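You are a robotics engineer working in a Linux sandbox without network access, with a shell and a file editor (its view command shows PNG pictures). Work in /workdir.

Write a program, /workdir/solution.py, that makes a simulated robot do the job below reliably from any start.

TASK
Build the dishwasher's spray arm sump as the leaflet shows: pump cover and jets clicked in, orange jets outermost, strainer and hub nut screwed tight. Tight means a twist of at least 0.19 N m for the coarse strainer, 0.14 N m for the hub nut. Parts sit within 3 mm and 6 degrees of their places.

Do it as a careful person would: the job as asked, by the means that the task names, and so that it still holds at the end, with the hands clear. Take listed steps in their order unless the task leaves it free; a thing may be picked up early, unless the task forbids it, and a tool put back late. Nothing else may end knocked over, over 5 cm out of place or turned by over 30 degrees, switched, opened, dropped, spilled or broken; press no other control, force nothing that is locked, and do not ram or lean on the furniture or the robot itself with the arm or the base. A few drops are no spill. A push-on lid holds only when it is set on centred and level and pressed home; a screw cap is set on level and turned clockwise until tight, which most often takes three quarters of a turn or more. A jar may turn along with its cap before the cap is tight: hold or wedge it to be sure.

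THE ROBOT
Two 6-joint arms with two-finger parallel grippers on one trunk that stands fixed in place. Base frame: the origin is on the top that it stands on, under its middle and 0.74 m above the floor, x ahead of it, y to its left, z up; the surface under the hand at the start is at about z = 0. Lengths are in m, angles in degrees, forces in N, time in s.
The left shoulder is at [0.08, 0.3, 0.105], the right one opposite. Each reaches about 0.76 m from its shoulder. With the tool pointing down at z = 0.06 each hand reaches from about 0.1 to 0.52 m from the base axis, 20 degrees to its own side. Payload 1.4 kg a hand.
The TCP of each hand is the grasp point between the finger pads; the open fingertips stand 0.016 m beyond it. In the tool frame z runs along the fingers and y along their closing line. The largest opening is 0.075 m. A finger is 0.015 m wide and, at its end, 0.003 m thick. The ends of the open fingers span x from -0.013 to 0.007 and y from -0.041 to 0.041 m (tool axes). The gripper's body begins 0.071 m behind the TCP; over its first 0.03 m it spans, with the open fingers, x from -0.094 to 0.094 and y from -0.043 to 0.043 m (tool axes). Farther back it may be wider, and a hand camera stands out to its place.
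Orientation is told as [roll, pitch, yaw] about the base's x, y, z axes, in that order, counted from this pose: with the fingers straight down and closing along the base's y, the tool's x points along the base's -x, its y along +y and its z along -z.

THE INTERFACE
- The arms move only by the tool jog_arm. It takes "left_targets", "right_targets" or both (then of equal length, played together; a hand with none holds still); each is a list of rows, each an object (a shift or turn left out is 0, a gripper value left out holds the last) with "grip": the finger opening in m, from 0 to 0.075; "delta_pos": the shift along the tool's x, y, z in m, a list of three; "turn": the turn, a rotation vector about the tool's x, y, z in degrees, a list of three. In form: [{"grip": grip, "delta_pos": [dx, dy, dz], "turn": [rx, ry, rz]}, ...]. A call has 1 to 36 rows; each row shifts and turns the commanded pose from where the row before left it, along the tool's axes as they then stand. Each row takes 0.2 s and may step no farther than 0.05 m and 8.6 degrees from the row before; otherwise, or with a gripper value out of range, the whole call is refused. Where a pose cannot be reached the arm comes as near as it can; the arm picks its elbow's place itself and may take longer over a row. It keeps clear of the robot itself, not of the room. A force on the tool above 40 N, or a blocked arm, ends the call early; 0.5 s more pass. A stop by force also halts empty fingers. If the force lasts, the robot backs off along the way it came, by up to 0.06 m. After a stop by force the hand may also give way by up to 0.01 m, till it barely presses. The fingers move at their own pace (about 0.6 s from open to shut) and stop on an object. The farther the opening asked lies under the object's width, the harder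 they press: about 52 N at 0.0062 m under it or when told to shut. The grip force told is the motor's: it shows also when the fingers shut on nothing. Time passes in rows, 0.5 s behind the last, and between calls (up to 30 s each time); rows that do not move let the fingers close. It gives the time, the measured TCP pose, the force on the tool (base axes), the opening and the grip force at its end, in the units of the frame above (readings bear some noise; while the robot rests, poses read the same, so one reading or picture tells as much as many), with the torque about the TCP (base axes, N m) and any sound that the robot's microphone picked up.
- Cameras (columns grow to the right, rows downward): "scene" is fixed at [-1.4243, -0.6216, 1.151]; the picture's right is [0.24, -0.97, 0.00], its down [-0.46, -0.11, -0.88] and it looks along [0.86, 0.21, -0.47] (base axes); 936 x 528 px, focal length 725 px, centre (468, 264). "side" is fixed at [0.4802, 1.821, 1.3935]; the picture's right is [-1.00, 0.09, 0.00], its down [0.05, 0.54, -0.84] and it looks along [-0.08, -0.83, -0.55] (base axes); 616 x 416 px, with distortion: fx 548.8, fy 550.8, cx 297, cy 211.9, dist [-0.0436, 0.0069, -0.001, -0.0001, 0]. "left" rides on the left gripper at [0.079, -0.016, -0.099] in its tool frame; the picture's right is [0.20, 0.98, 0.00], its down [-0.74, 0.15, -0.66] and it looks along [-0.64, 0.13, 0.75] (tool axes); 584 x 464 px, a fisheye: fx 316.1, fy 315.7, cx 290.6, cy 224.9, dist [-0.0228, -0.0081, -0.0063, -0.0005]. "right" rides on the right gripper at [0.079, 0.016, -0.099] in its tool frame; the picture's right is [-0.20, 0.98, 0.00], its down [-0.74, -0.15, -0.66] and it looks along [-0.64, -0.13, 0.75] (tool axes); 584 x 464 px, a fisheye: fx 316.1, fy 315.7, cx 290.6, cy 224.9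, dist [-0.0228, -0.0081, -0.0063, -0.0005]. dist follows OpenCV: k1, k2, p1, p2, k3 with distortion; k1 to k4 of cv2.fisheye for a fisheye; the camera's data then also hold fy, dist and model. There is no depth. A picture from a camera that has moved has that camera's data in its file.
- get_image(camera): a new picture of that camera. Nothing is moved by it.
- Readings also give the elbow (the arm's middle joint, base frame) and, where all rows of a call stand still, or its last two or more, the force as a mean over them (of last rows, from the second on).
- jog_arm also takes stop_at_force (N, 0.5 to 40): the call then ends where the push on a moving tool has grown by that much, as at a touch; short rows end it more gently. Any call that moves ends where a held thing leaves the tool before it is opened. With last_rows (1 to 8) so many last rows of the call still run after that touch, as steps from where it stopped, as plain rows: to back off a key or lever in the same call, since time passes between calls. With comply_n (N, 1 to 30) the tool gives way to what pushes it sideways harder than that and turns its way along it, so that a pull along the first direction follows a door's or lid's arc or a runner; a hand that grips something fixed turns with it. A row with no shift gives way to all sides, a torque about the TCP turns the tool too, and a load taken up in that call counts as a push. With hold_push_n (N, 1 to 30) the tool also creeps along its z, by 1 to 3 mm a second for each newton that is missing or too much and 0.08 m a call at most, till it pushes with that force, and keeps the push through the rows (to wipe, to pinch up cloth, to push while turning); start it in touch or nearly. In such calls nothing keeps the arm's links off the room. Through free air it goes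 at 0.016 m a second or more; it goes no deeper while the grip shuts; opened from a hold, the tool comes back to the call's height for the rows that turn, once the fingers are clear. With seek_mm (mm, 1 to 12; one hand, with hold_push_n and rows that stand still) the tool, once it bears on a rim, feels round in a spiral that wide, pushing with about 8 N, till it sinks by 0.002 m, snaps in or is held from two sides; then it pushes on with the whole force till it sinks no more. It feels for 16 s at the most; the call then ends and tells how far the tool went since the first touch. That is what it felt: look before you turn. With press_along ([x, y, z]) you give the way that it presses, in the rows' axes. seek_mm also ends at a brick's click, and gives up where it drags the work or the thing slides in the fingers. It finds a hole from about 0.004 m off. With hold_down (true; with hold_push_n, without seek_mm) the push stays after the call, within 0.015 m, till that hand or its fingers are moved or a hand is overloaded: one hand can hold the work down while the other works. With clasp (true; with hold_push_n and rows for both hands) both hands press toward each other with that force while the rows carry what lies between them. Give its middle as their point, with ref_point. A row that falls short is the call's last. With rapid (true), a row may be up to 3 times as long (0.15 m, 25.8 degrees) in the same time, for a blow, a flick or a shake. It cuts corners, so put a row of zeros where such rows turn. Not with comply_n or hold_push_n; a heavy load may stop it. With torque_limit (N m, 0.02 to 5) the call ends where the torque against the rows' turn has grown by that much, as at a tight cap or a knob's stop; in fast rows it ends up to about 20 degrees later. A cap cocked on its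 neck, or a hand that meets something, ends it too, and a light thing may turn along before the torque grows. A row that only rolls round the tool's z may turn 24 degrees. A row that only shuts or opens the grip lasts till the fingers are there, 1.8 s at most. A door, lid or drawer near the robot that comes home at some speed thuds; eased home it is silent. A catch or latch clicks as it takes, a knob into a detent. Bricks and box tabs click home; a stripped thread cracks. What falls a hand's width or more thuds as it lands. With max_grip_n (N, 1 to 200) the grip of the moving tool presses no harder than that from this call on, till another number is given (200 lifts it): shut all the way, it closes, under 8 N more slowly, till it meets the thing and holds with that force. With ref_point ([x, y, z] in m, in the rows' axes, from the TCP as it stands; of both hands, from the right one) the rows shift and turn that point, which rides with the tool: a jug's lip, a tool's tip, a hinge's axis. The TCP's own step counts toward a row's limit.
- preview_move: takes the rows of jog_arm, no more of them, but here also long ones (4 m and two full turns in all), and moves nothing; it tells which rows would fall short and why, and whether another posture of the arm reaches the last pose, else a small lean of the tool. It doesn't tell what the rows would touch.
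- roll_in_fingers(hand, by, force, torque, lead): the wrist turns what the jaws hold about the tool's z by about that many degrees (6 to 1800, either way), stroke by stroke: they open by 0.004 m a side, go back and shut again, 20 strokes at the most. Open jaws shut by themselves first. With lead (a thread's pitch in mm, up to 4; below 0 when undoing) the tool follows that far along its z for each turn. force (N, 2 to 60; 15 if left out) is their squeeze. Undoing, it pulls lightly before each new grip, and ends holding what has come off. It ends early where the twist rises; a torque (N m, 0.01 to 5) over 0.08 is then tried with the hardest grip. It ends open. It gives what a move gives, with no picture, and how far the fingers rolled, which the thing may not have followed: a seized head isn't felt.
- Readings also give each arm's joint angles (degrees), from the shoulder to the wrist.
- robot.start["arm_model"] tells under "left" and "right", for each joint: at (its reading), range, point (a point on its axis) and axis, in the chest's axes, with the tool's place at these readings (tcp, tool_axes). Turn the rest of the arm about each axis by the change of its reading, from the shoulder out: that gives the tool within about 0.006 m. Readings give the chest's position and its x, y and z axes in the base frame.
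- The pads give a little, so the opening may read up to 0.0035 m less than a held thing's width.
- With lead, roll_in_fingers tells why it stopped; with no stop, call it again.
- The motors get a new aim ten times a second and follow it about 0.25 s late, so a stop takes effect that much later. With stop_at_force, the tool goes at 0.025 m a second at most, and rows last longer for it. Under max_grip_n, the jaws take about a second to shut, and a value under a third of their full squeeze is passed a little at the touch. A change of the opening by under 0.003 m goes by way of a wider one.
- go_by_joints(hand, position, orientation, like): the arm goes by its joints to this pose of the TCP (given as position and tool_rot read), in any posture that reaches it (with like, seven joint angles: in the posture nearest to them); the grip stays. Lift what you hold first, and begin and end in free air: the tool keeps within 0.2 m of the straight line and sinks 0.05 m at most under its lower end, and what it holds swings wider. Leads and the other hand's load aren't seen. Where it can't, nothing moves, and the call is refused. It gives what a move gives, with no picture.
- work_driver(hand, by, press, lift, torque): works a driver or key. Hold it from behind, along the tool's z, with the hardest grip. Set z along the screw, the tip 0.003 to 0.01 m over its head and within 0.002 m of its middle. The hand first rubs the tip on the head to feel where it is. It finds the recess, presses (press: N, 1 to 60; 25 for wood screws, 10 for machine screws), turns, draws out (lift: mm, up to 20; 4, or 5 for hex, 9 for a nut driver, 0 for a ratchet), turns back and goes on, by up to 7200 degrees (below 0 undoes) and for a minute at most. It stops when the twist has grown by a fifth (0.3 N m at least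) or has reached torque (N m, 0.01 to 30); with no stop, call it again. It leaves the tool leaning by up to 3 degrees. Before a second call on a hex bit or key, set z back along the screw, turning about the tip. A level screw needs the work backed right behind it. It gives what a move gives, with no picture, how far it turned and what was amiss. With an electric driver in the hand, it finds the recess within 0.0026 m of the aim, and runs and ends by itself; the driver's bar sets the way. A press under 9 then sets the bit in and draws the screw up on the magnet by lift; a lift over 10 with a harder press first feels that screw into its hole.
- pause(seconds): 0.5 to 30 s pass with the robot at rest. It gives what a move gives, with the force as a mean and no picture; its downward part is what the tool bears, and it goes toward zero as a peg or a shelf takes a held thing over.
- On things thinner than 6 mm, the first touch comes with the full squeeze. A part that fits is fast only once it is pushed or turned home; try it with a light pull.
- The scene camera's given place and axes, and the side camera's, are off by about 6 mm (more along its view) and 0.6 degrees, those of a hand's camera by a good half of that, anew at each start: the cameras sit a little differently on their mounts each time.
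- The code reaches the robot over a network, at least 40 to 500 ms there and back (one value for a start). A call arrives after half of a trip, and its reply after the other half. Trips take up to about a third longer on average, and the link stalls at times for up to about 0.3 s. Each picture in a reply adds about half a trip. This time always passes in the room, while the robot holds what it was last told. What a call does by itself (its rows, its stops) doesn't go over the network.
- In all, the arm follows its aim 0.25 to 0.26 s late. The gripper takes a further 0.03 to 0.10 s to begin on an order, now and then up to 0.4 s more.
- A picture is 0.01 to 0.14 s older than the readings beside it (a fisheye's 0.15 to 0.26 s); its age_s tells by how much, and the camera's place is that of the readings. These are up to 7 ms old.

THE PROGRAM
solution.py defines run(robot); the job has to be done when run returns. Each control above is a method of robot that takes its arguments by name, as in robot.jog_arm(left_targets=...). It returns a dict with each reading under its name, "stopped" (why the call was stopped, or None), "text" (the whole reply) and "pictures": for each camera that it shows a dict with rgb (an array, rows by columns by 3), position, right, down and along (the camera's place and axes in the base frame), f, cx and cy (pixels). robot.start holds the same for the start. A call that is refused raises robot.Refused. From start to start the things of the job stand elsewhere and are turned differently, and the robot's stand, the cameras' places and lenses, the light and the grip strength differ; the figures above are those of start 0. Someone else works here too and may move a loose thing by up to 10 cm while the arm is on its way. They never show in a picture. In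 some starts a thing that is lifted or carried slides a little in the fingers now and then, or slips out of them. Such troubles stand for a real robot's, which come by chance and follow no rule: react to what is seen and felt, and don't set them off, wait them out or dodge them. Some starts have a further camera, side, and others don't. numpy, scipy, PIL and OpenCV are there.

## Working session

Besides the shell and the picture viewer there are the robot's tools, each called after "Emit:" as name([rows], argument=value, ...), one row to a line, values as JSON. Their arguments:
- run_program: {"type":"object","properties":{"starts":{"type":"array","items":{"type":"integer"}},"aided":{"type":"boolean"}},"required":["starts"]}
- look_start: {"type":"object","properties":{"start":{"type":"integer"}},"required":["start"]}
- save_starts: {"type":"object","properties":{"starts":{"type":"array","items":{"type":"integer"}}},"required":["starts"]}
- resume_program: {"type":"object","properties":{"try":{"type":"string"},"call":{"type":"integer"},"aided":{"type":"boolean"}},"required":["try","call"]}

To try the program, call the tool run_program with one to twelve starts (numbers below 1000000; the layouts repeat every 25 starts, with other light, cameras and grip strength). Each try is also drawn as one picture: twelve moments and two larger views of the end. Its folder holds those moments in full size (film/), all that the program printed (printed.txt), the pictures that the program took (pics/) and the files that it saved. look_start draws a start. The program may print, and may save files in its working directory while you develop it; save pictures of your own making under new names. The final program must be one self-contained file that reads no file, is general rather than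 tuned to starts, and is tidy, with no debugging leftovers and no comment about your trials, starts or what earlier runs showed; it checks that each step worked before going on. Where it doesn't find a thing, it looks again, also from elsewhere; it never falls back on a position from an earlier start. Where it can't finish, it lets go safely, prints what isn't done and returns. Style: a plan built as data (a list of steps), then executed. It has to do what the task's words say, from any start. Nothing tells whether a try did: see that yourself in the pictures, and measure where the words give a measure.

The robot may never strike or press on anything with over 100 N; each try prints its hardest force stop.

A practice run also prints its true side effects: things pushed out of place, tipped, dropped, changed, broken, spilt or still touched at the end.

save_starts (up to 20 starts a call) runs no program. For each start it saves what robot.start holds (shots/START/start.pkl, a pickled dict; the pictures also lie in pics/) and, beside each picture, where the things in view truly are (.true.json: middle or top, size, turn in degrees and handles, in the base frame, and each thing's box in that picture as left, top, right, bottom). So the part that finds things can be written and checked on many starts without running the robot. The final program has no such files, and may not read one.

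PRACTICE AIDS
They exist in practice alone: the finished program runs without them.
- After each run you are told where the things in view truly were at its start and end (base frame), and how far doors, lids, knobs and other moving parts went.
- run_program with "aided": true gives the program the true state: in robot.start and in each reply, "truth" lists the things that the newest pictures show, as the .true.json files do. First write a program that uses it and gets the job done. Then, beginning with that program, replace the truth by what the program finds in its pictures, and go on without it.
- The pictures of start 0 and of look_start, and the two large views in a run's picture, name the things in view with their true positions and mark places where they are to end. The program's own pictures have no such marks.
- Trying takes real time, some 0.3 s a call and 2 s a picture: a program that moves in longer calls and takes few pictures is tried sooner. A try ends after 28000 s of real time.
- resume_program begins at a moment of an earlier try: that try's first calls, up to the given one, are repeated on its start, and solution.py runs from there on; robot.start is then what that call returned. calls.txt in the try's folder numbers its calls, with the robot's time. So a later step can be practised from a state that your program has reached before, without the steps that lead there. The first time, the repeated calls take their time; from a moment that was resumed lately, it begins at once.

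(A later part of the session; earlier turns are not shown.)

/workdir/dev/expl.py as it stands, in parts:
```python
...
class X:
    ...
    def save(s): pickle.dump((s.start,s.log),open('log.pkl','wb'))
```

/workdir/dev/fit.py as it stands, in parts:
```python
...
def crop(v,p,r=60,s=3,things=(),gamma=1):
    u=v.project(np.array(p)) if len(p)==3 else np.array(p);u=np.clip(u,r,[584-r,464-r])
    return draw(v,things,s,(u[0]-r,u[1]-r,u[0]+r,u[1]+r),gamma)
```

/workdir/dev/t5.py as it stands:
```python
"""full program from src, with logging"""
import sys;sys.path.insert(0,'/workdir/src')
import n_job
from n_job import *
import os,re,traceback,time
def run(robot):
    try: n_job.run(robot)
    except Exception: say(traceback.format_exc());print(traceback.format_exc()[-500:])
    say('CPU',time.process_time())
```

View /tmp/last.png

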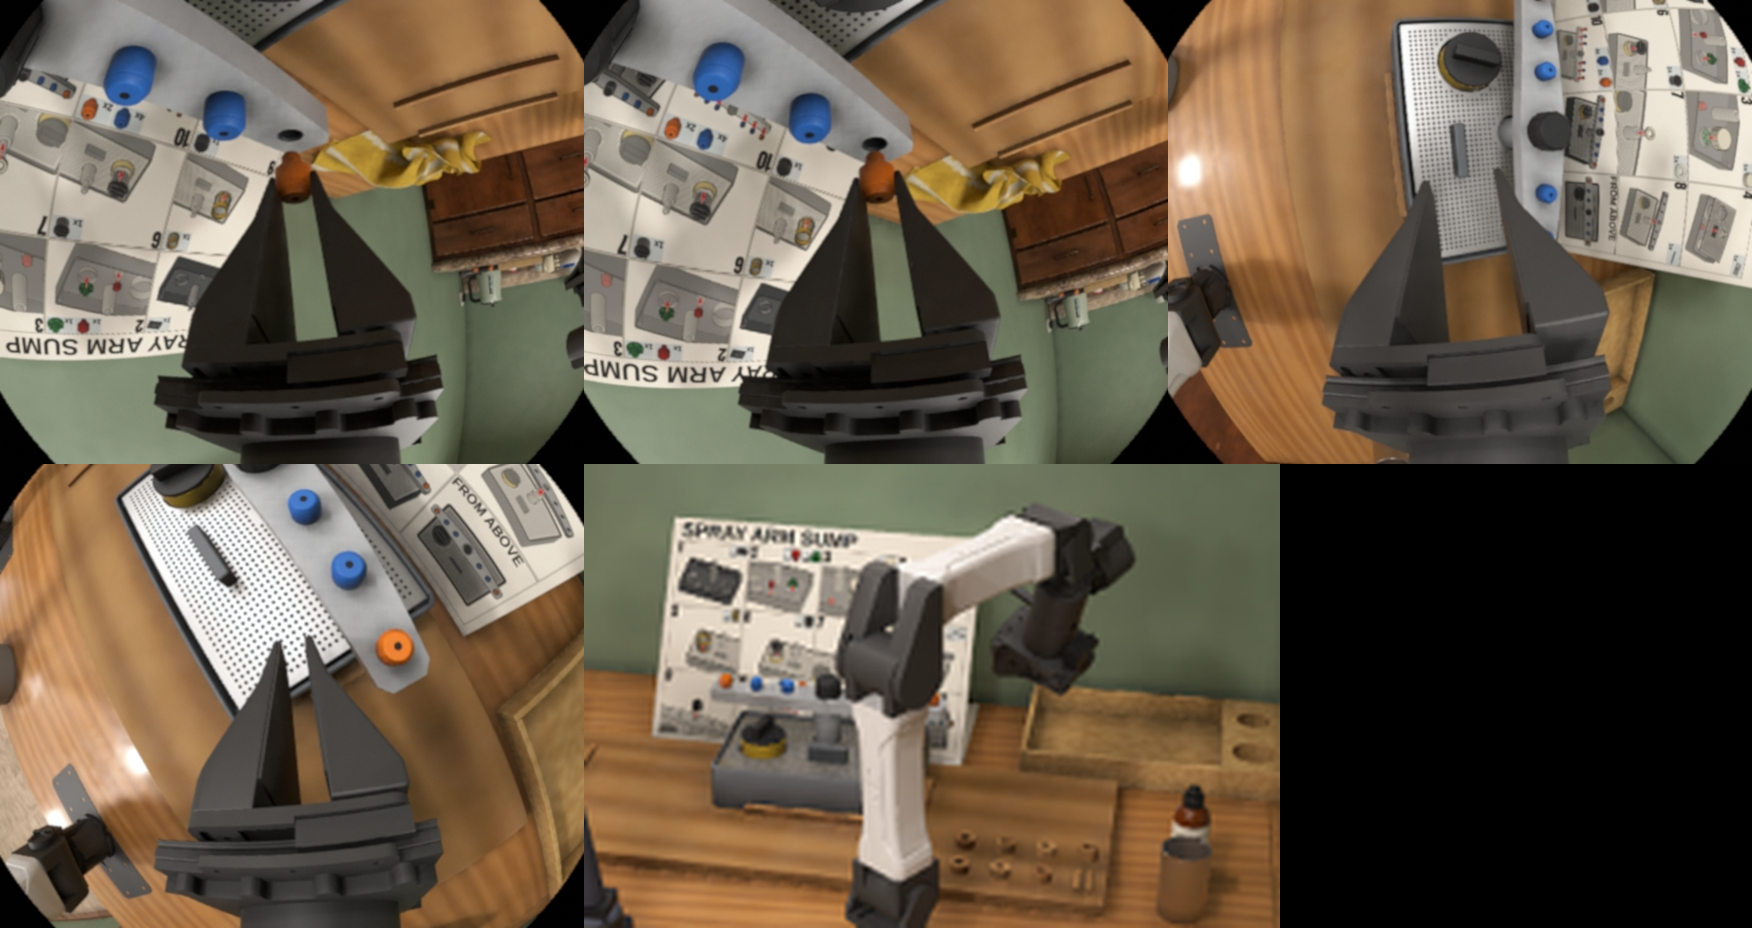

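Emit:
run_program(starts=[224])

```text
start 224: the program ran to its end; ended at 1364 s after 731 calls; force stops 0; side effects: none; picture: runs/024_start224/film.png
truly, at the start (base frame, m): pump impeller middle [0.386, -0.582, 0.012], turned 97.0 degrees; check valve middle [0.273, -0.5, 0.035], turned -90.0 degrees; steel screen middle [0.323, 0.195, 0.039], turned 0.0 degrees; fine filter middle [0.431, -0.36, 0.049], turned -90.0 degrees; thrust washer middle [0.213, -0.498, 0.028], turned -90.0 degrees; new spray arm middle [0.162, -0.072, 0.024], turned -63.0 degrees; pump cover middle [0.341, -0.345, 0.032], turned -90.0 degrees; coarse strainer middle [0.428, -0.46, 0.049], turned -90.0 degrees; hub nut middle [0.362, -0.458, 0.029], turned -55.0 degrees; drive jet middle [0.215, -0.403, 0.033], turned -90.0 degrees; wash jet middle [0.273, -0.355, 0.033], turned -90.0 degrees; wash jet middle [0.273, -0.451, 0.033], turned -90.0 degrees; wash jet middle [0.215, -0.355, 0.033], turned -90.0 degrees; wash jet middle [0.215, -0.451, 0.033], turned -90.0 degrees; drive jet middle [0.273, -0.403, 0.033], turned -90.0 degrees; steel brush cup middle [0.203, -0.61, 0.043], turned 0.0 degrees
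truly, at the end (base frame, m): pump impeller middle [0.385, -0.228, 0.038], turned 97.0 degrees; steel screen middle [0.382, -0.161, 0.081], turned -90.0 degrees; fine filter middle [0.372, -0.086, 0.057], turned -14.0 degrees; new spray arm middle [0.413, -0.161, 0.124], turned -91.0 degrees; pump cover middle [0.385, -0.228, 0.043], turned -88.0 degrees; coarse strainer middle [0.371, -0.085, 0.079], turned -31.0 degrees; hub nut middle [0.413, -0.16, 0.144], turned 40.0 degrees; wash jet middle [0.414, -0.069, 0.136], turned 6.0 degrees; wash jet middle [0.412, -0.213, 0.135], turned 7.0 degrees; wash jet middle [0.412, -0.253, 0.135], turned -41.0 degrees; wash jet middle [0.414, -0.109, 0.136], turned -71.0 degrees; drive jet middle [0.411, -0.293, 0.135], turned 4.0 degrees; small soap bottle middle [0.288, -0.615, 0.059], turned -90.0 degrees; dishwasher sump middle [0.381, -0.16, 0.083], turned -90.0 degrees; dish towel middle [0.461, 0.315, 0.021], its own corners [[0.329, 0.371, 0.002], [0.42, 0.332, 0.001], [0.595, 0.288, 0.002], [0.458, 0.222, 0.0]], 22% lying open; steel brush cup middle [0.203, -0.61, 0.043], turned 0.0 degrees
The sump is built.
```

```bash
cd /workdir; md5sum solution.py; cat runs/024_start224/printed.txt; python3 - <<'E'
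import glob
from PIL import Image
d='runs/024_start224'
f=sorted(glob.glob(d+'/pics/*_right.png'),key=lambda p:int(p.split('/')[-1].split('_')[0]))[-4:]
print(f)
im=Image.new('RGB',(584*3,464*2))
for j,p in enumerate(f): im.paste(Image.open(p).convert('RGB'),((j%3)*584,(j//3)*464))
e=Image.open(sorted(glob.glob(d+'/film/11_*'))[0]).convert('RGB')
W,H=e.size
c=e.crop((int(W*.25),int(H*.25),int(W*.75),int(H*.75)))
c=c.resize((int(c.width*464/c.height),464),Image.LANCZOS)
im.paste(c,(584,464))
im.save('/tmp/last.png')
E
```

```text
ff8b219f1595504a16dc6c1fa6e06705  solution.py
The sump is built.
['runs/024_start224/pics/770_right.png', 'runs/024_start224/pics/775_right.png', 'runs/024_start224/pics/777_right.png', 'runs/024_start224/pics/788_right.png']
```

View /tmp/last.png

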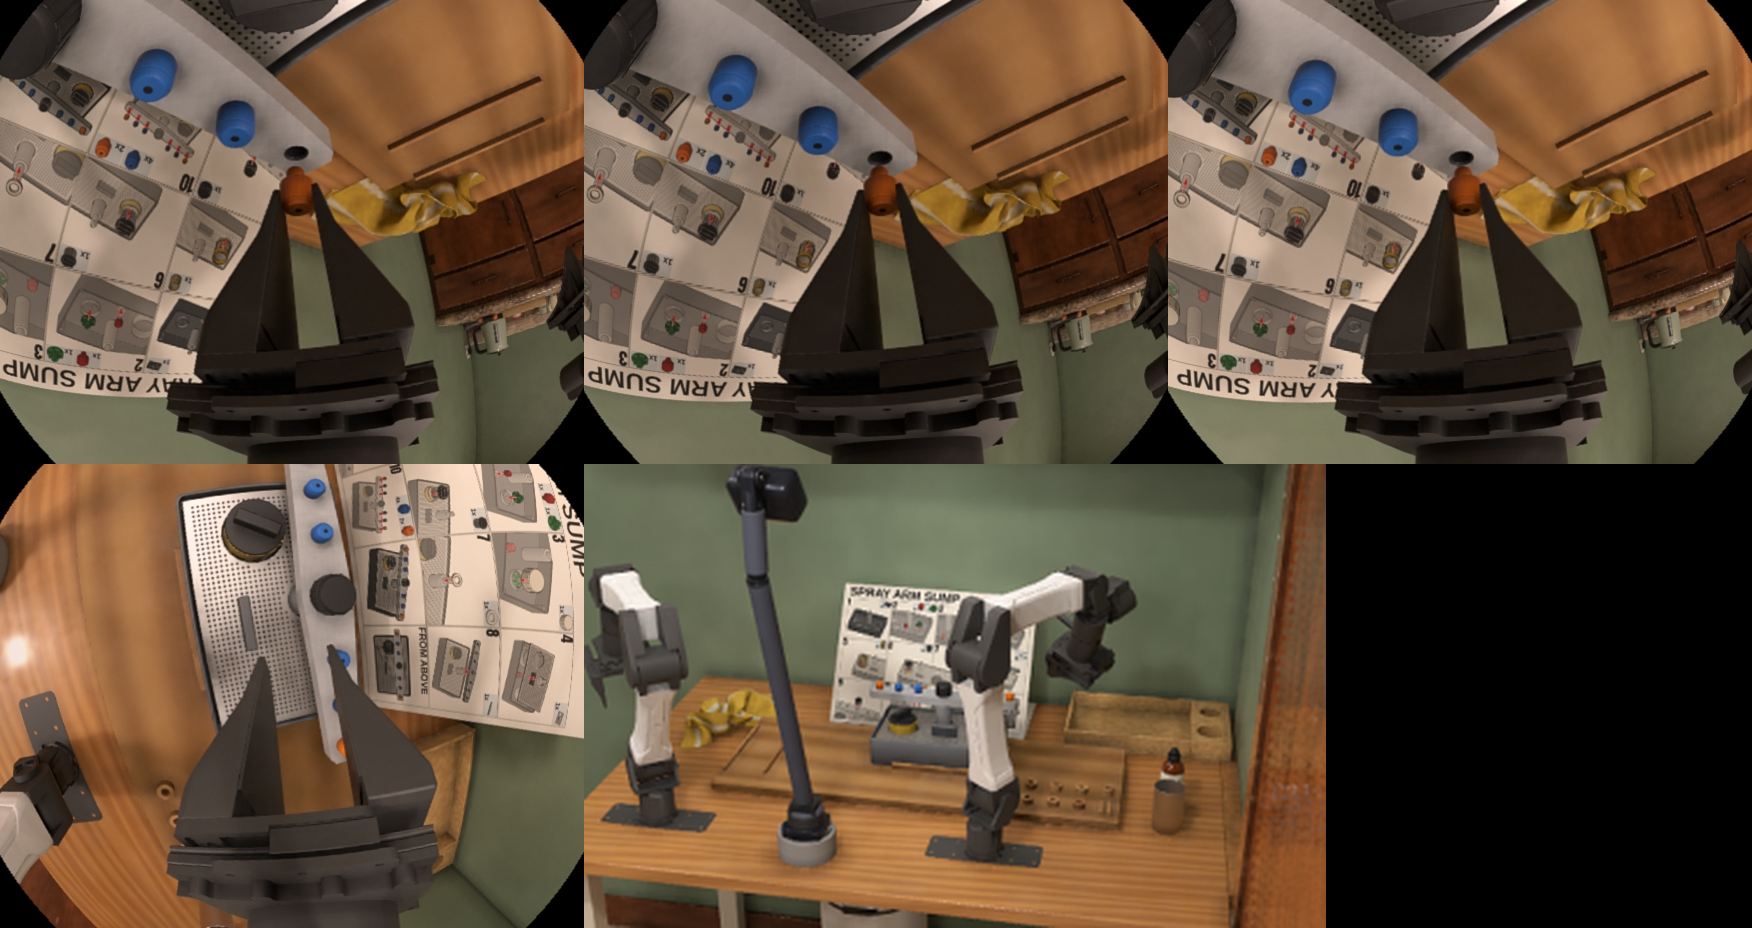

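Emit:
run_program(starts=[204,208,209,210,213,215,217,218,219,220,221,223])

```text
start 204: the program ran to its end; ended at 1977 s after 1148 calls; force stops 0; side effects: none; picture: runs/025_start204/film.png
truly, at the start (base frame, m): pump impeller middle [0.207, -0.422, 0.02], turned 83.0 degrees; check valve middle [0.323, -0.5, 0.035], turned -90.0 degrees; steel screen middle [0.373, 0.195, 0.039], turned 0.0 degrees; fine filter middle [0.481, -0.36, 0.049], turned -90.0 degrees; thrust washer middle [0.263, -0.498, 0.028], turned -90.0 degrees; new spray arm middle [0.239, -0.124, 0.026], turned 57.0 degrees; pump cover middle [0.391, -0.345, 0.032], turned -90.0 degrees; coarse strainer middle [0.497, -0.6, 0.027], turned -175.0 degrees; hub nut middle [0.444, -0.439, 0.029], turned -137.0 degrees; drive jet middle [0.265, -0.403, 0.033], turned -90.0 degrees; wash jet middle [0.323, -0.355, 0.033], turned -90.0 degrees; wash jet middle [0.323, -0.451, 0.033], turned -90.0 degrees; wash jet middle [0.265, -0.355, 0.033], turned -90.0 degrees; wash jet middle [0.265, -0.451, 0.033], turned -90.0 degrees; drive jet middle [0.323, -0.403, 0.033], turned -90.0 degrees; steel brush cup middle [0.253, -0.61, 0.043], turned 0.0 degrees
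truly, at the end (base frame, m): steel screen middle [0.432, -0.161, 0.081], turned -90.0 degrees; fine filter middle [0.424, -0.086, 0.057], turned -94.0 degrees; new spray arm middle [0.466, -0.162, 0.124], turned 90.0 degrees; coarse strainer middle [0.425, -0.087, 0.079], turned -120.0 degrees; hub nut middle [0.466, -0.161, 0.144], turned -51.0 degrees; drive jet middle [0.467, -0.03, 0.135], turned 45.0 degrees; wash jet middle [0.466, -0.254, 0.135], turned -61.0 degrees; wash jet middle [0.466, -0.214, 0.135], turned -2.0 degrees; wash jet middle [0.467, -0.07, 0.135], turned -137.0 degrees; wash jet middle [0.466, -0.11, 0.135], turned 8.0 degrees; drive jet middle [0.466, -0.294, 0.135], turned 7.0 degrees; dishwasher sump middle [0.434, -0.161, 0.083], turned -91.0 degrees; small soap bottle middle [0.338, -0.615, 0.059], turned -90.0 degrees; sump board middle [0.377, -0.141, 0.017], turned -91.0 degrees; dish towel middle [0.512, 0.315, 0.021], its own corners [[0.38, 0.371, 0.003], [0.47, 0.332, 0.001], [0.645, 0.288, 0.002], [0.507, 0.222, 0.0]], 22% lying open; spray arm sump leaflet middle [0.653, -0.112, 0.133], turned -90.0 degrees
insert the impeller: the impeller does not go in
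click the pump cover: the pump cover is not where it was
The sump is built.

start 208: the program ran to its end; ended at 1493 s after 860 calls; force stops 0; side effects: none; picture: runs/025_start208/film.png
truly, at the start (base frame, m): pump impeller middle [0.482, -0.562, 0.012], turned 46.0 degrees; check valve middle [0.323, -0.5, 0.035], turned -90.0 degrees; steel screen middle [0.373, 0.195, 0.039], turned 0.0 degrees; fine filter middle [0.481, -0.36, 0.049], turned -90.0 degrees; thrust washer middle [0.263, -0.498, 0.028], turned -90.0 degrees; new spray arm middle [0.186, -0.142, 0.019], turned 104.0 degrees; pump cover middle [0.403, -0.38, 0.032], turned -98.0 degrees; coarse strainer middle [0.383, -0.513, 0.049], turned -21.0 degrees; hub nut middle [0.201, -0.412, 0.011], turned 59.0 degrees; drive jet middle [0.265, -0.403, 0.033], turned -90.0 degrees; wash jet middle [0.323, -0.355, 0.033], turned -90.0 degrees; wash jet middle [0.323, -0.451, 0.033], turned -90.0 degrees; wash jet middle [0.265, -0.355, 0.033], turned -90.0 degrees; wash jet middle [0.265, -0.451, 0.033], turned -90.0 degrees; drive jet middle [0.323, -0.403, 0.033], turned -90.0 degrees; steel brush cup middle [0.253, -0.61, 0.043], turned 0.0 degrees
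truly, at the end (base frame, m): pump impeller middle [0.435, -0.229, 0.038], turned -121.0 degrees; check valve middle [0.39, -0.164, 0.045], turned -95.0 degrees; steel screen middle [0.43, -0.161, 0.081], turned -90.0 degrees; fine filter middle [0.42, -0.087, 0.057], turned -59.0 degrees; thrust washer middle [0.463, -0.161, 0.114], turned -58.0 degrees; new spray arm middle [0.463, -0.161, 0.124], turned 90.0 degrees; pump cover middle [0.436, -0.228, 0.042], turned 108.0 degrees; coarse strainer middle [0.421, -0.086, 0.079], turned 66.0 degrees; hub nut middle [0.463, -0.161, 0.144], turned 93.0 degrees; wash jet middle [0.463, -0.253, 0.135], turned 2.0 degrees; wash jet middle [0.463, -0.109, 0.135], turned -31.0 degrees; wash jet middle [0.463, -0.213, 0.135], turned -5.0 degrees; drive jet middle [0.464, -0.293, 0.135], turned -50.0 degrees; dishwasher sump middle [0.431, -0.16, 0.083], turned -90.0 degrees; small soap bottle middle [0.338, -0.615, 0.059], turned -90.0 degrees; sump board middle [0.373, -0.14, 0.017], turned -90.0 degrees
click the pump cover: the pump cover is not where it was
The sump is built.

start 209: the program ran to its end; ended at 1351 s after 784 calls; force stops 0; side effects: none; picture: runs/025_start209/film.png
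truly, at the start (base frame, m): pump impeller middle [0.491, -0.427, 0.03], turned 7.0 degrees; check valve middle [0.323, -0.5, 0.035], turned -90.0 degrees; steel screen middle [0.373, 0.195, 0.039], turned 0.0 degrees; fine filter middle [0.481, -0.36, 0.049], turned -90.0 degrees; thrust washer middle [0.263, -0.498, 0.028], turned -90.0 degrees; new spray arm middle [0.198, -0.142, 0.021], turned 109.0 degrees; pump cover middle [0.391, -0.345, 0.032], turned -90.0 degrees; coarse strainer middle [0.187, -0.449, 0.031], turned 31.0 degrees; hub nut middle [0.425, -0.548, 0.011], turned -46.0 degrees; drive jet middle [0.265, -0.403, 0.033], turned -90.0 degrees; wash jet middle [0.323, -0.355, 0.033], turned -90.0 degrees; wash jet middle [0.323, -0.451, 0.033], turned -90.0 degrees; wash jet middle [0.265, -0.355, 0.033], turned -90.0 degrees; wash jet middle [0.265, -0.451, 0.033], turned -90.0 degrees; drive jet middle [0.323, -0.403, 0.033], turned -90.0 degrees; steel brush cup middle [0.253, -0.61, 0.043], turned 0.0 degrees
truly, at the end (base frame, m): steel screen middle [0.429, -0.16, 0.081], turned -90.0 degrees; fine filter middle [0.419, -0.086, 0.057], turned -74.0 degrees; new spray arm middle [0.462, -0.161, 0.124], turned 89.0 degrees; pump cover middle [0.435, -0.228, 0.043], turned -87.0 degrees; coarse strainer middle [0.42, -0.086, 0.079], turned 64.0 degrees; hub nut middle [0.462, -0.161, 0.144], turned 78.0 degrees; wash jet middle [0.462, -0.213, 0.135], turned -77.0 degrees; wash jet middle [0.461, -0.253, 0.135], turned -112.0 degrees; drive jet middle [0.461, -0.293, 0.135], turned 0.0 degrees; small soap bottle middle [0.338, -0.615, 0.059], turned -90.0 degrees; dishwasher sump middle [0.43, -0.16, 0.083], turned -90.0 degrees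; steel brush cup middle [0.253, -0.61, 0.043], turned 0.0 degrees; sump board middle [0.373, -0.14, 0.017], turned -90.0 degrees; dish towel middle [0.511, 0.315, 0.021], its own corners [[0.38, 0.371, 0.003], [0.47, 0.332, 0.001], [0.645, 0.288, 0.002], [0.507, 0.222, 0.0]], 22% lying open; spray arm sump leaflet middle [0.645, -0.133, 0.133], turned -90.0 degrees; bamboo caddy middle [0.64, -0.565, 0.02], turned 0.0 degrees
The sump is built.

start 210: the program ran to its end; ended at 1708 s after 805 calls; force stops 0; side effects: none; picture: runs/025_start210/film.png
truly, at the start (base frame, m): pump impeller middle [0.398, -0.425, 0.03], turned -90.0 degrees; check valve middle [0.323, -0.5, 0.035], turned -90.0 degrees; steel screen middle [0.373, 0.195, 0.039], turned 0.0 degrees; fine filter middle [0.481, -0.36, 0.049], turned -90.0 degrees; thrust washer middle [0.263, -0.498, 0.028], turned -90.0 degrees; new spray arm middle [0.179, -0.157, 0.008], turned 94.0 degrees; pump cover middle [0.382, -0.497, 0.032], turned -173.0 degrees; coarse strainer middle [0.491, -0.589, 0.026], turned -164.0 degrees; hub nut middle [0.198, -0.412, 0.011], turned 15.0 degrees; drive jet middle [0.265, -0.403, 0.033], turned -90.0 degrees; wash jet middle [0.323, -0.355, 0.033], turned -90.0 degrees; wash jet middle [0.323, -0.451, 0.033], turned -90.0 degrees; wash jet middle [0.265, -0.355, 0.033], turned -90.0 degrees; wash jet middle [0.265, -0.451, 0.033], turned -90.0 degrees; drive jet middle [0.323, -0.403, 0.033], turned -90.0 degrees; steel brush cup middle [0.253, -0.61, 0.043], turned 0.0 degrees
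truly, at the end (base frame, m): pump impeller middle [0.435, -0.227, 0.038], turned 121.0 degrees; steel screen middle [0.429, -0.159, 0.081], turned -90.0 degrees; fine filter middle [0.421, -0.085, 0.057], turned -81.0 degrees; new spray arm middle [0.462, -0.16, 0.124], turned 91.0 degrees; pump cover middle [0.435, -0.227, 0.042], turned 142.0 degrees; coarse strainer middle [0.42, -0.085, 0.079], turned -17.0 degrees; hub nut middle [0.462, -0.159, 0.144], turned 45.0 degrees; wash jet middle [0.464, -0.252, 0.135], turned -103.0 degrees; wash jet middle [0.462, -0.108, 0.135], turned -81.0 degrees; wash jet middle [0.463, -0.212, 0.135], turned 18.0 degrees; drive jet middle [0.464, -0.292, 0.135], turned 8.0 degrees; dishwasher sump middle [0.43, -0.159, 0.083], turned -90.0 degrees; small soap bottle middle [0.338, -0.615, 0.059], turned -90.0 degrees; sump board middle [0.372, -0.14, 0.017], turned -90.0 degrees; steel brush cup middle [0.253, -0.61, 0.043], turned 0.0 degrees; dish towel middle [0.512, 0.315, 0.021], its own corners [[0.379, 0.371, 0.003], [0.47, 0.332, 0.001], [0.645, 0.288, 0.002], [0.507, 0.222, 0.0]], 22% lying open
The sump is built.

start 213: the program ran to its end; ended at 1504 s after 857 calls; force stops 0; side effects: none; picture: runs/025_start213/film.png
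truly, at the start (base frame, m): pump impeller middle [0.38, -0.454, 0.03], turned 39.0 degrees; check valve middle [0.323, -0.5, 0.035], turned -90.0 degrees; steel screen middle [0.373, 0.195, 0.039], turned 0.0 degrees; fine filter middle [0.481, -0.36, 0.049], turned -90.0 degrees; thrust washer middle [0.263, -0.498, 0.028], turned -90.0 degrees; new spray arm middle [0.191, -0.181, 0.008], turned -88.0 degrees; pump cover middle [0.391, -0.345, 0.032], turned -90.0 degrees; coarse strainer middle [0.441, -0.604, 0.026], turned -148.0 degrees; hub nut middle [0.36, -0.554, 0.016], turned 174.0 degrees; drive jet middle [0.265, -0.403, 0.033], turned -90.0 degrees; wash jet middle [0.323, -0.355, 0.033], turned -90.0 degrees; wash jet middle [0.323, -0.451, 0.033], turned -90.0 degrees; wash jet middle [0.265, -0.355, 0.033], turned -90.0 degrees; wash jet middle [0.265, -0.451, 0.033], turned -90.0 degrees; drive jet middle [0.323, -0.403, 0.033], turned -90.0 degrees; steel brush cup middle [0.253, -0.61, 0.043], turned 0.0 degrees
truly, at the end (base frame, m): pump impeller middle [0.435, -0.228, 0.038], turned -82.0 degrees; steel screen middle [0.428, -0.16, 0.081], turned -90.0 degrees; fine filter middle [0.419, -0.086, 0.057], turned -93.0 degrees; new spray arm middle [0.462, -0.16, 0.124], turned -89.0 degrees; pump cover middle [0.435, -0.228, 0.042], turned -90.0 degrees; coarse strainer middle [0.42, -0.086, 0.079], turned 75.0 degrees; hub nut middle [0.462, -0.16, 0.144], turned -37.0 degrees; drive jet middle [0.46, -0.028, 0.136], turned 43.0 degrees; wash jet middle [0.464, -0.252, 0.135], turned -67.0 degrees; wash jet middle [0.463, -0.212, 0.135], turned 34.0 degrees; wash jet middle [0.461, -0.068, 0.136], turned -32.0 degrees; wash jet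 middle [0.461, -0.108, 0.135], turned 54.0 degrees; drive jet middle [0.465, -0.292, 0.135], turned 0.0 degrees; small soap bottle middle [0.338, -0.615, 0.059], turned -90.0 degrees; dishwasher sump middle [0.43, -0.16, 0.083], turned -90.0 degrees; steel brush cup middle [0.253, -0.61, 0.043], turned 0.0 degrees
The sump is built.

start 215: the program ran to its end; ended at 304 s after 207 calls; force stops 0; side effects: none; picture: runs/025_start215/film.png
truly, at the start (base frame, m): pump impeller middle [0.209, -0.314, 0.02], turned 148.0 degrees; check valve middle [0.323, -0.5, 0.035], turned -90.0 degrees; steel screen middle [0.373, 0.195, 0.039], turned 0.0 degrees; fine filter middle [0.481, -0.36, 0.049], turned -90.0 degrees; thrust washer middle [0.263, -0.498, 0.028], turned -90.0 degrees; new spray arm middle [0.273, -0.17, 0.026], turned -90.0 degrees; pump cover middle [0.18, -0.376, 0.014], turned -174.0 degrees; coarse strainer middle [0.453, -0.567, 0.031], turned 2.0 degrees; hub nut middle [0.447, -0.49, 0.029], turned 95.0 degrees; drive jet middle [0.265, -0.403, 0.033], turned -90.0 degrees; wash jet middle [0.323, -0.355, 0.033], turned -90.0 degrees; wash jet middle [0.323, -0.451, 0.033], turned -90.0 degrees; wash jet middle [0.265, -0.355, 0.033], turned -90.0 degrees; wash jet middle [0.265, -0.451, 0.033], turned -90.0 degrees; drive jet middle [0.323, -0.403, 0.033], turned -90.0 degrees; steel brush cup middle [0.253, -0.61, 0.043], turned 0.0 degrees
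truly, at the end (base frame, m): pump impeller middle [0.209, -0.314, 0.02], turned 148.0 degrees; check valve middle [0.391, -0.163, 0.045], turned 118.0 degrees; steel screen middle [0.373, 0.195, 0.039], turned 0.0 degrees; fine filter middle [0.481, -0.36, 0.049], turned -90.0 degrees; thrust washer middle [0.263, -0.498, 0.028], turned -90.0 degrees; new spray arm middle [0.273, -0.17, 0.026], turned -90.0 degrees; pump cover middle [0.18, -0.376, 0.014], turned -174.0 degrees; coarse strainer middle [0.453, -0.567, 0.031], turned 2.0 degrees; hub nut middle [0.447, -0.49, 0.029], turned 95.0 degrees; drive jet middle [0.265, -0.403, 0.033], turned -90.0 degrees; wash jet middle [0.323, -0.355, 0.033], turned -90.0 degrees; wash jet middle [0.323, -0.451, 0.033], turned -90.0 degrees; wash jet middle [0.265, -0.355, 0.033], turned -90.0 degrees; wash jet middle [0.265, -0.451, 0.033], turned -90.0 degrees; drive jet middle [0.323, -0.403, 0.033], turned -90.0 degrees; small soap bottle middle [0.338, -0.615, 0.059], turned -90.0 degrees
insert the impeller: the fingers do not get round the impeller
insert the impeller: the impeller cannot be taken hold of where it lies
insert the impeller: the impeller cannot be taken hold of where it lies
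insert the impeller: the arm was stopped: it would meet itself
insert the impeller: the impeller cannot be taken hold of where it lies
insert the impeller: the impeller cannot be taken hold of where it lies
insert the impeller: the impeller cannot be taken hold of where it lies
insert the impeller: the impeller cannot be taken hold of where it lies
Not done: insert the impeller; click the pump cover; insert the steel screen; insert the fine filter; screw the coarse strainer; insert the thrust washer; insert the spray arm; screw the hub nut; align the spray arm; click the blue jet; click the blue jet; align the spray arm; click the blue jet; click the blue jet; align the spray arm; click the orange jet; click the orange jet; align the spray arm

start 217: the program ran to its end; ended at 1441 s after 799 calls; force stops 0; side effects: none; picture: runs/025_start217/film.png
truly, at the start (base frame, m): pump impeller middle [0.427, -0.579, 0.012], turned -70.0 degrees; check valve middle [0.323, -0.5, 0.035], turned -90.0 degrees; steel screen middle [0.373, 0.195, 0.039], turned 0.0 degrees; fine filter middle [0.481, -0.36, 0.049], turned -90.0 degrees; thrust washer middle [0.263, -0.498, 0.028], turned -90.0 degrees; new spray arm middle [0.273, -0.17, 0.026], turned -90.0 degrees; pump cover middle [0.17, -0.213, 0.014], turned -11.0 degrees; coarse strainer middle [0.424, -0.46, 0.049], turned -100.0 degrees; hub nut middle [0.197, -0.495, 0.016], turned 67.0 degrees; drive jet middle [0.265, -0.403, 0.033], turned -90.0 degrees; wash jet middle [0.323, -0.355, 0.033], turned -90.0 degrees; wash jet middle [0.323, -0.451, 0.033], turned -90.0 degrees; wash jet middle [0.265, -0.355, 0.033], turned -90.0 degrees; wash jet middle [0.265, -0.451, 0.033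], turned -90.0 degrees; drive jet middle [0.323, -0.403, 0.033], turned -90.0 degrees; steel brush cup middle [0.253, -0.61, 0.043], turned 0.0 degrees
truly, at the end (base frame, m): steel screen middle [0.43, -0.16, 0.081], turned -90.0 degrees; fine filter middle [0.42, -0.085, 0.057], turned -69.0 degrees; new spray arm middle [0.463, -0.16, 0.124], turned -89.0 degrees; pump cover middle [0.435, -0.227, 0.043], turned -99.0 degrees; coarse strainer middle [0.421, -0.085, 0.079], turned -17.0 degrees; hub nut middle [0.462, -0.16, 0.144], turned -115.0 degrees; drive jet middle [0.459, -0.028, 0.136], turned 49.0 degrees; wash jet middle [0.465, -0.252, 0.135], turned -89.0 degrees; wash jet middle [0.464, -0.212, 0.135], turned 30.0 degrees; wash jet middle [0.461, -0.108, 0.136], turned -53.0 degrees; wash jet middle [0.46, -0.068, 0.136], turned -99.0 degrees; drive jet middle [0.466, -0.292, 0.135], turned -40.0 degrees; small soap bottle middle [0.338, -0.615, 0.059], turned -90.0 degrees; dishwasher sump middle [0.43, -0.159, 0.083], turned -90.0 degrees; steel brush cup middle [0.253, -0.61, 0.043], turned 0.0 degrees; sump board middle [0.373, -0.14, 0.017], turned -90.0 degrees
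The sump is built.

start 218: the program ran to its end; ended at 680 s after 352 calls; force stops 0; side effects: none; picture: runs/025_start218/film.png
truly, at the start (base frame, m): pump impeller middle [0.183, -0.508, 0.012], turned 16.0 degrees; check valve middle [0.323, -0.5, 0.035], turned -90.0 degrees; steel screen middle [0.373, 0.195, 0.039], turned 0.0 degrees; fine filter middle [0.481, -0.36, 0.049], turned -90.0 degrees; thrust washer middle [0.263, -0.498, 0.028], turned -90.0 degrees; new spray arm middle [0.196, -0.05, 0.023], turned 136.0 degrees; pump cover middle [0.487, -0.558, 0.014], turned -54.0 degrees; coarse strainer middle [0.478, -0.46, 0.049], turned -90.0 degrees; hub nut middle [0.152, -0.297, 0.011], turned -94.0 degrees; drive jet middle [0.265, -0.403, 0.033], turned -90.0 degrees; wash jet middle [0.323, -0.355, 0.033], turned -90.0 degrees; wash jet middle [0.323, -0.451, 0.033], turned -90.0 degrees; wash jet middle [0.265, -0.355, 0.033], turned -90.0 degrees; wash jet middle [0.265, -0.451, 0.033], turned -90.0 degrees; drive jet middle [0.323, -0.403, 0.033], turned -90.0 degrees; steel brush cup middle [0.253, -0.61, 0.043], turned 0.0 degrees
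truly, at the end (base frame, m): steel screen middle [0.432, -0.159, 0.081], turned -90.0 degrees; fine filter middle [0.422, -0.086, 0.057], turned -91.0 degrees; thrust washer middle [0.263, -0.498, 0.028], turned -90.0 degrees; new spray arm middle [0.195, -0.051, 0.023], turned 136.0 degrees; pump cover middle [0.436, -0.228, 0.042], turned -15.0 degrees; coarse strainer middle [0.421, -0.086, 0.083], turned -109.0 degrees; hub nut middle [0.152, -0.297, 0.011], turned -94.0 degrees; drive jet middle [0.265, -0.403, 0.033], turned -90.0 degrees; wash jet middle [0.323, -0.355, 0.033], turned -90.0 degrees; wash jet middle [0.323, -0.451, 0.033], turned -90.0 degrees; wash jet middle [0.265, -0.355, 0.033], turned -90.0 degrees; wash jet middle [0.265, -0.451, 0.033], turned -90.0 degrees; drive jet middle [0.323, -0.403, 0.033], turned -90.0 degrees; small soap bottle middle [0.338, -0.615, 0.059], turned -90.0 degrees; dishwasher sump middle [0.431, -0.16, 0.083], turned -90.0 degrees; steel brush cup middle [0.253, -0.61, 0.043], turned 0.0 degrees
screw the coarse strainer: the coarse strainer is not seen on its thread
screw the coarse strainer: the coarse strainer cannot be taken hold of where it lies
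screw the coarse strainer: the coarse strainer cannot be taken hold of where it lies
screw the coarse strainer: the coarse strainer cannot be taken hold of where it lies
screw the coarse strainer: the coarse strainer cannot be taken hold of where it lies
screw the coarse strainer: the coarse strainer cannot be taken hold of where it lies
screw the coarse strainer: the coarse strainer cannot be taken hold of where it lies
screw the coarse strainer: the coarse strainer cannot be taken hold of where it lies
Not done: screw the coarse strainer; insert the thrust washer; insert the spray arm; screw the hub nut; align the spray arm; click the blue jet; click the blue jet; align the spray arm; click the blue jet; click the blue jet; align the spray arm; click the orange jet; click the orange jet; align the spray arm

start 219: the program ran to its end; ended at 1421 s after 754 calls; force stops 0; side effects: none; picture: runs/025_start219/film.png
truly, at the start (base frame, m): pump impeller middle [0.406, -0.558, 0.012], turned 27.0 degrees; check valve middle [0.323, -0.5, 0.035], turned -90.0 degrees; steel screen middle [0.373, 0.195, 0.039], turned 0.0 degrees; fine filter middle [0.481, -0.36, 0.049], turned -90.0 degrees; thrust washer middle [0.263, -0.498, 0.028], turned -90.0 degrees; new spray arm middle [0.208, -0.07, 0.023], turned 114.0 degrees; pump cover middle [0.408, -0.363, 0.032], turned 12.0 degrees; coarse strainer middle [0.478, -0.46, 0.049], turned -90.0 degrees; hub nut middle [0.369, -0.481, 0.029], turned 7.0 degrees; drive jet middle [0.265, -0.403, 0.033], turned -90.0 degrees; wash jet middle [0.323, -0.355, 0.033], turned -90.0 degrees; wash jet middle [0.323, -0.451, 0.033], turned -90.0 degrees; wash jet middle [0.265, -0.355, 0.033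], turned -90.0 degrees; wash jet middle [0.265, -0.451, 0.033], turned -90.0 degrees; drive jet middle [0.323, -0.403, 0.033], turned -90.0 degrees; steel brush cup middle [0.253, -0.61, 0.043], turned 0.0 degrees
truly, at the end (base frame, m): steel screen middle [0.431, -0.159, 0.081], turned -90.0 degrees; fine filter middle [0.42, -0.086, 0.057], turned -76.0 degrees; new spray arm middle [0.463, -0.16, 0.124], turned 89.0 degrees; coarse strainer middle [0.421, -0.085, 0.079], turned -15.0 degrees; hub nut middle [0.463, -0.159, 0.144], turned 36.0 degrees; drive jet middle [0.464, -0.028, 0.136], turned 18.0 degrees; wash jet middle [0.462, -0.252, 0.135], turned 2.0 degrees; wash jet middle [0.463, -0.108, 0.136], turned -90.0 degrees; wash jet middle [0.464, -0.068, 0.136], turned 53.0 degrees; wash jet middle [0.462, -0.212, 0.135], turned 15.0 degrees; drive jet middle [0.462, -0.292, 0.135], turned -61.0 degrees; small soap bottle middle [0.338, -0.615, 0.059], turned -90.0 degrees; dishwasher sump middle [0.431, -0.159, 0.083], turned -90.0 degrees; steel brush cup middle [0.253, -0.61, 0.043], turned 0.0 degrees; sump board middle [0.373, -0.14, 0.017], turned -90.0 degrees; dish towel middle [0.511, 0.315, 0.021], its own corners [[0.38, 0.371, 0.003], [0.47, 0.332, 0.001], [0.645, 0.288, 0.002], [0.507, 0.222, 0.0]], 22% lying open
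insert the impeller: the impeller is not where it was
The sump is built.

start 220: the program ran to its end; ended at 1397 s after 854 calls; force stops 0; side effects: none; picture: runs/025_start220/film.png
truly, at the start (base frame, m): pump impeller middle [0.202, -0.533, 0.012], turned 78.0 degrees; check valve middle [0.323, -0.5, 0.035], turned -90.0 degrees; steel screen middle [0.373, 0.195, 0.039], turned 0.0 degrees; fine filter middle [0.481, -0.36, 0.049], turned -90.0 degrees; thrust washer middle [0.263, -0.498, 0.028], turned -90.0 degrees; new spray arm middle [0.25, -0.184, 0.026], turned 106.0 degrees; pump cover middle [0.408, -0.41, 0.032], turned 174.0 degrees; coarse strainer middle [0.432, -0.596, 0.027], turned -2.0 degrees; hub nut middle [0.18, -0.41, 0.011], turned -131.0 degrees; drive jet middle [0.265, -0.403, 0.033], turned -90.0 degrees; wash jet middle [0.323, -0.355, 0.033], turned -90.0 degrees; wash jet middle [0.323, -0.451, 0.033], turned -90.0 degrees; wash jet middle [0.265, -0.355, 0.033], turned -90.0 degrees; wash jet middle [0.265, -0.451, 0.033], turned -90.0 degrees; drive jet middle [0.323, -0.403, 0.033], turned -90.0 degrees; steel brush cup middle [0.253, -0.61, 0.043], turned 0.0 degrees
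truly, at the end (base frame, m): pump impeller middle [0.435, -0.228, 0.038], turned 124.0 degrees; check valve middle [0.39, -0.163, 0.045], turned -51.0 degrees; steel screen middle [0.429, -0.16, 0.081], turned -90.0 degrees; fine filter middle [0.419, -0.086, 0.057], turned -67.0 degrees; thrust washer middle [0.462, -0.159, 0.114], turned -43.0 degrees; new spray arm middle [0.463, -0.16, 0.124], turned 91.0 degrees; pump cover middle [0.435, -0.228, 0.042], turned 175.0 degrees; coarse strainer middle [0.421, -0.086, 0.079], turned 161.0 degrees; hub nut middle [0.462, -0.16, 0.144], turned -138.0 degrees; drive jet middle [0.462, -0.028, 0.136], turned -13.0 degrees; wash jet middle [0.464, -0.252, 0.135], turned 16.0 degrees; wash jet middle [0.464, -0.212, 0.135], turned -62.0 degrees; wash jet middle [0.462, -0.068, 0.136], turned -50.0 degrees; wash jet middle [0.463, -0.108, 0.135], turned -42.0 degrees; drive jet middle [0.465, -0.292, 0.135], turned -79.0 degrees; dishwasher sump middle [0.43, -0.16, 0.083], turned -90.0 degrees
The sump is built.

start 221: the program ran to its end; ended at 1430 s after 752 calls; force stops 0; side effects: none; picture: runs/025_start221/film.png
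truly, at the start (base frame, m): pump impeller middle [0.295, -0.3, 0.03], turned 103.0 degrees; check valve middle [0.323, -0.5, 0.035], turned -90.0 degrees; steel screen middle [0.373, 0.195, 0.039], turned 0.0 degrees; fine filter middle [0.481, -0.36, 0.049], turned -90.0 degrees; thrust washer middle [0.263, -0.498, 0.028], turned -90.0 degrees; new spray arm middle [0.17, -0.226, 0.008], turned -101.0 degrees; pump cover middle [0.3, -0.088, 0.032], turned 101.0 degrees; coarse strainer middle [0.478, -0.46, 0.049], turned -90.0 degrees; hub nut middle [0.269, -0.206, 0.029], turned -91.0 degrees; drive jet middle [0.265, -0.403, 0.033], turned -90.0 degrees; wash jet middle [0.323, -0.355, 0.033], turned -90.0 degrees; wash jet middle [0.323, -0.451, 0.033], turned -90.0 degrees; wash jet middle [0.265, -0.355, 0.033], turned -90.0 degrees; wash jet middle [0.265, -0.451, 0.033], turned -90.0 degrees; drive jet middle [0.323, -0.403, 0.033], turned -90.0 degrees; steel brush cup middle [0.253, -0.61, 0.043], turned 0.0 degrees
truly, at the end (base frame, m): steel screen middle [0.43, -0.159, 0.081], turned -90.0 degrees; fine filter middle [0.419, -0.086, 0.057], turned -89.0 degrees; new spray arm middle [0.462, -0.159, 0.124], turned -90.0 degrees; pump cover middle [0.435, -0.227, 0.043], turned -140.0 degrees; coarse strainer middle [0.419, -0.085, 0.079], turned -9.0 degrees; hub nut middle [0.461, -0.159, 0.144], turned 14.0 degrees; drive jet middle [0.462, -0.027, 0.136], turned -72.0 degrees; wash jet middle [0.462, -0.067, 0.136], turned 83.0 degrees; wash jet middle [0.462, -0.107, 0.136], turned -92.0 degrees; wash jet middle [0.462, -0.251, 0.135], turned -47.0 degrees; wash jet middle [0.462, -0.211, 0.135], turned 28.0 degrees; drive jet middle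 [0.462, -0.291, 0.135], turned 49.0 degrees; dishwasher sump middle [0.429, -0.159, 0.083], turned -90.0 degrees; small soap bottle middle [0.338, -0.615, 0.059], turned -90.0 degrees; sump board middle [0.371, -0.139, 0.017], turned -90.0 degrees; steel brush cup middle [0.253, -0.61, 0.043], turned 0.0 degrees
The sump is built.

start 223: the program ran to its end; ended at 1617 s after 802 calls; force stops 0; side effects: none; picture: runs/025_start223/film.png
truly, at the start (base frame, m): pump impeller middle [0.179, -0.474, 0.012], turned -124.0 degrees; check valve middle [0.323, -0.5, 0.035], turned -90.0 degrees; steel screen middle [0.373, 0.195, 0.039], turned 0.0 degrees; fine filter middle [0.481, -0.36, 0.049], turned -90.0 degrees; thrust washer middle [0.263, -0.498, 0.028], turned -90.0 degrees; new spray arm middle [0.217, -0.182, 0.025], turned 118.0 degrees; pump cover middle [0.38, -0.5, 0.032], turned -12.0 degrees; coarse strainer middle [0.478, -0.46, 0.049], turned -90.0 degrees; hub nut middle [0.165, -0.385, 0.011], turned -22.0 degrees; drive jet middle [0.265, -0.403, 0.033], turned -90.0 degrees; wash jet middle [0.323, -0.355, 0.033], turned -90.0 degrees; wash jet middle [0.323, -0.451, 0.033], turned -90.0 degrees; wash jet middle [0.265, -0.355, 0.033], turned -90.0 degrees; wash jet middle [0.265, -0.451, 0.033], turned -90.0 degrees; drive jet middle [0.323, -0.403, 0.033], turned -90.0 degrees; steel brush cup middle [0.253, -0.61, 0.043], turned 0.0 degrees
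truly, at the end (base frame, m): check valve middle [0.389, -0.163, 0.045], turned -53.0 degrees; steel screen middle [0.429, -0.16, 0.081], turned -90.0 degrees; fine filter middle [0.419, -0.085, 0.058], turned -64.0 degrees; thrust washer middle [0.462, -0.159, 0.115], turned 99.0 degrees; new spray arm middle [0.461, -0.158, 0.125], turned -91.0 degrees; pump cover middle [0.434, -0.227, 0.043], turned -56.0 degrees; coarse strainer middle [0.419, -0.085, 0.08], turned -16.0 degrees; hub nut middle [0.461, -0.159, 0.144], turned -23.0 degrees; drive jet middle [0.458, -0.29, 0.135], turned -29.0 degrees; wash jet middle [0.459, -0.25, 0.136], turned -92.0 degrees; wash jet middle [0.462, -0.106, 0.136], turned -52.0 degrees; wash jet middle [0.463, -0.066, 0.136], turned -9.0 degrees; wash jet middle [0.46, -0.21, 0.136], turned 28.0 degrees; drive jet middle [0.464, -0.026, 0.136], turned -6.0 degrees; dishwasher sump middle [0.429, -0.159, 0.083], turned -90.0 degrees; small soap bottle middle [0.338, -0.615, 0.059], turned -90.0 degrees
insert the impeller: the impeller is not where it was
The sump is built.
```

```bash
cd /workdir; wc -l src/*; ls dev; cat dev/build; cat dev/stub.py
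```

```text
      0 src/__pycache__
    103 src/a_geometry.py
    172 src/b_shapes.py
     63 src/c_gripper.py
    224 src/d_matching.py
     33 src/devlog.py
     96 src/e_chain.py
    312 src/f_arm.py
    125 src/g_parts.py
     39 src/h_room.py
    163 src/i_kinds.py
    114 src/j_finding.py
    198 src/k_bench.py
    231 src/l_hand.py
    130 src/m_choosing.py
    374 src/n_job.py
   2377 total
__pycache__
ar
arm1.py
ba0.pkl
ba0.py
base.py
build
cam.py
ds.py
expl.py
fake.py
findtest.py
fing0.py
fing1.py
fit.py
heldviews.py
holdtest.py
insump.py
jets.py
kin1.py
kin2.py
kin3.py
knocks.py
ld.py
lg
loc5.py
mc.py
mont.py
moves.py
parts1.py
plantest.py
py
refind.py
refit.py
reloc.py
scr1.py
selfc.py
selfc2.py
st1.py
st2.py
st3.py
state.py
stub.py
sump1.py
sv.py
t1.py
t2.py
t3.py
t4.py
t5.py
tp
tw
undef.py
vw.py
#!/usr/bin/env python3
"""build [out]: concatenates src into one file"""
import re,sys,glob
text=''
for k in 'abcdehfgijklmn':
    part=''.join(l for l in open(glob.glob('/workdir/src/%s_*.py'%k)[0]) if not l.rstrip().endswith('# DEV'))
    text+=part.strip('\n')+'\n\n\n'
text=re.sub(r'\n{4,}','\n\n\n',text).rstrip('\n')+'\n'
open(sys.argv[1] if len(sys.argv)>1 else '/workdir/solution.py','w').write(text)
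print(text.count('\n'),'lines; longest',max(map(len,text.split('\n'))))
import sys;sys.path.insert(0,'/workdir/dev')
from t5 import runwc: src/__pycache__: Is a directory
```

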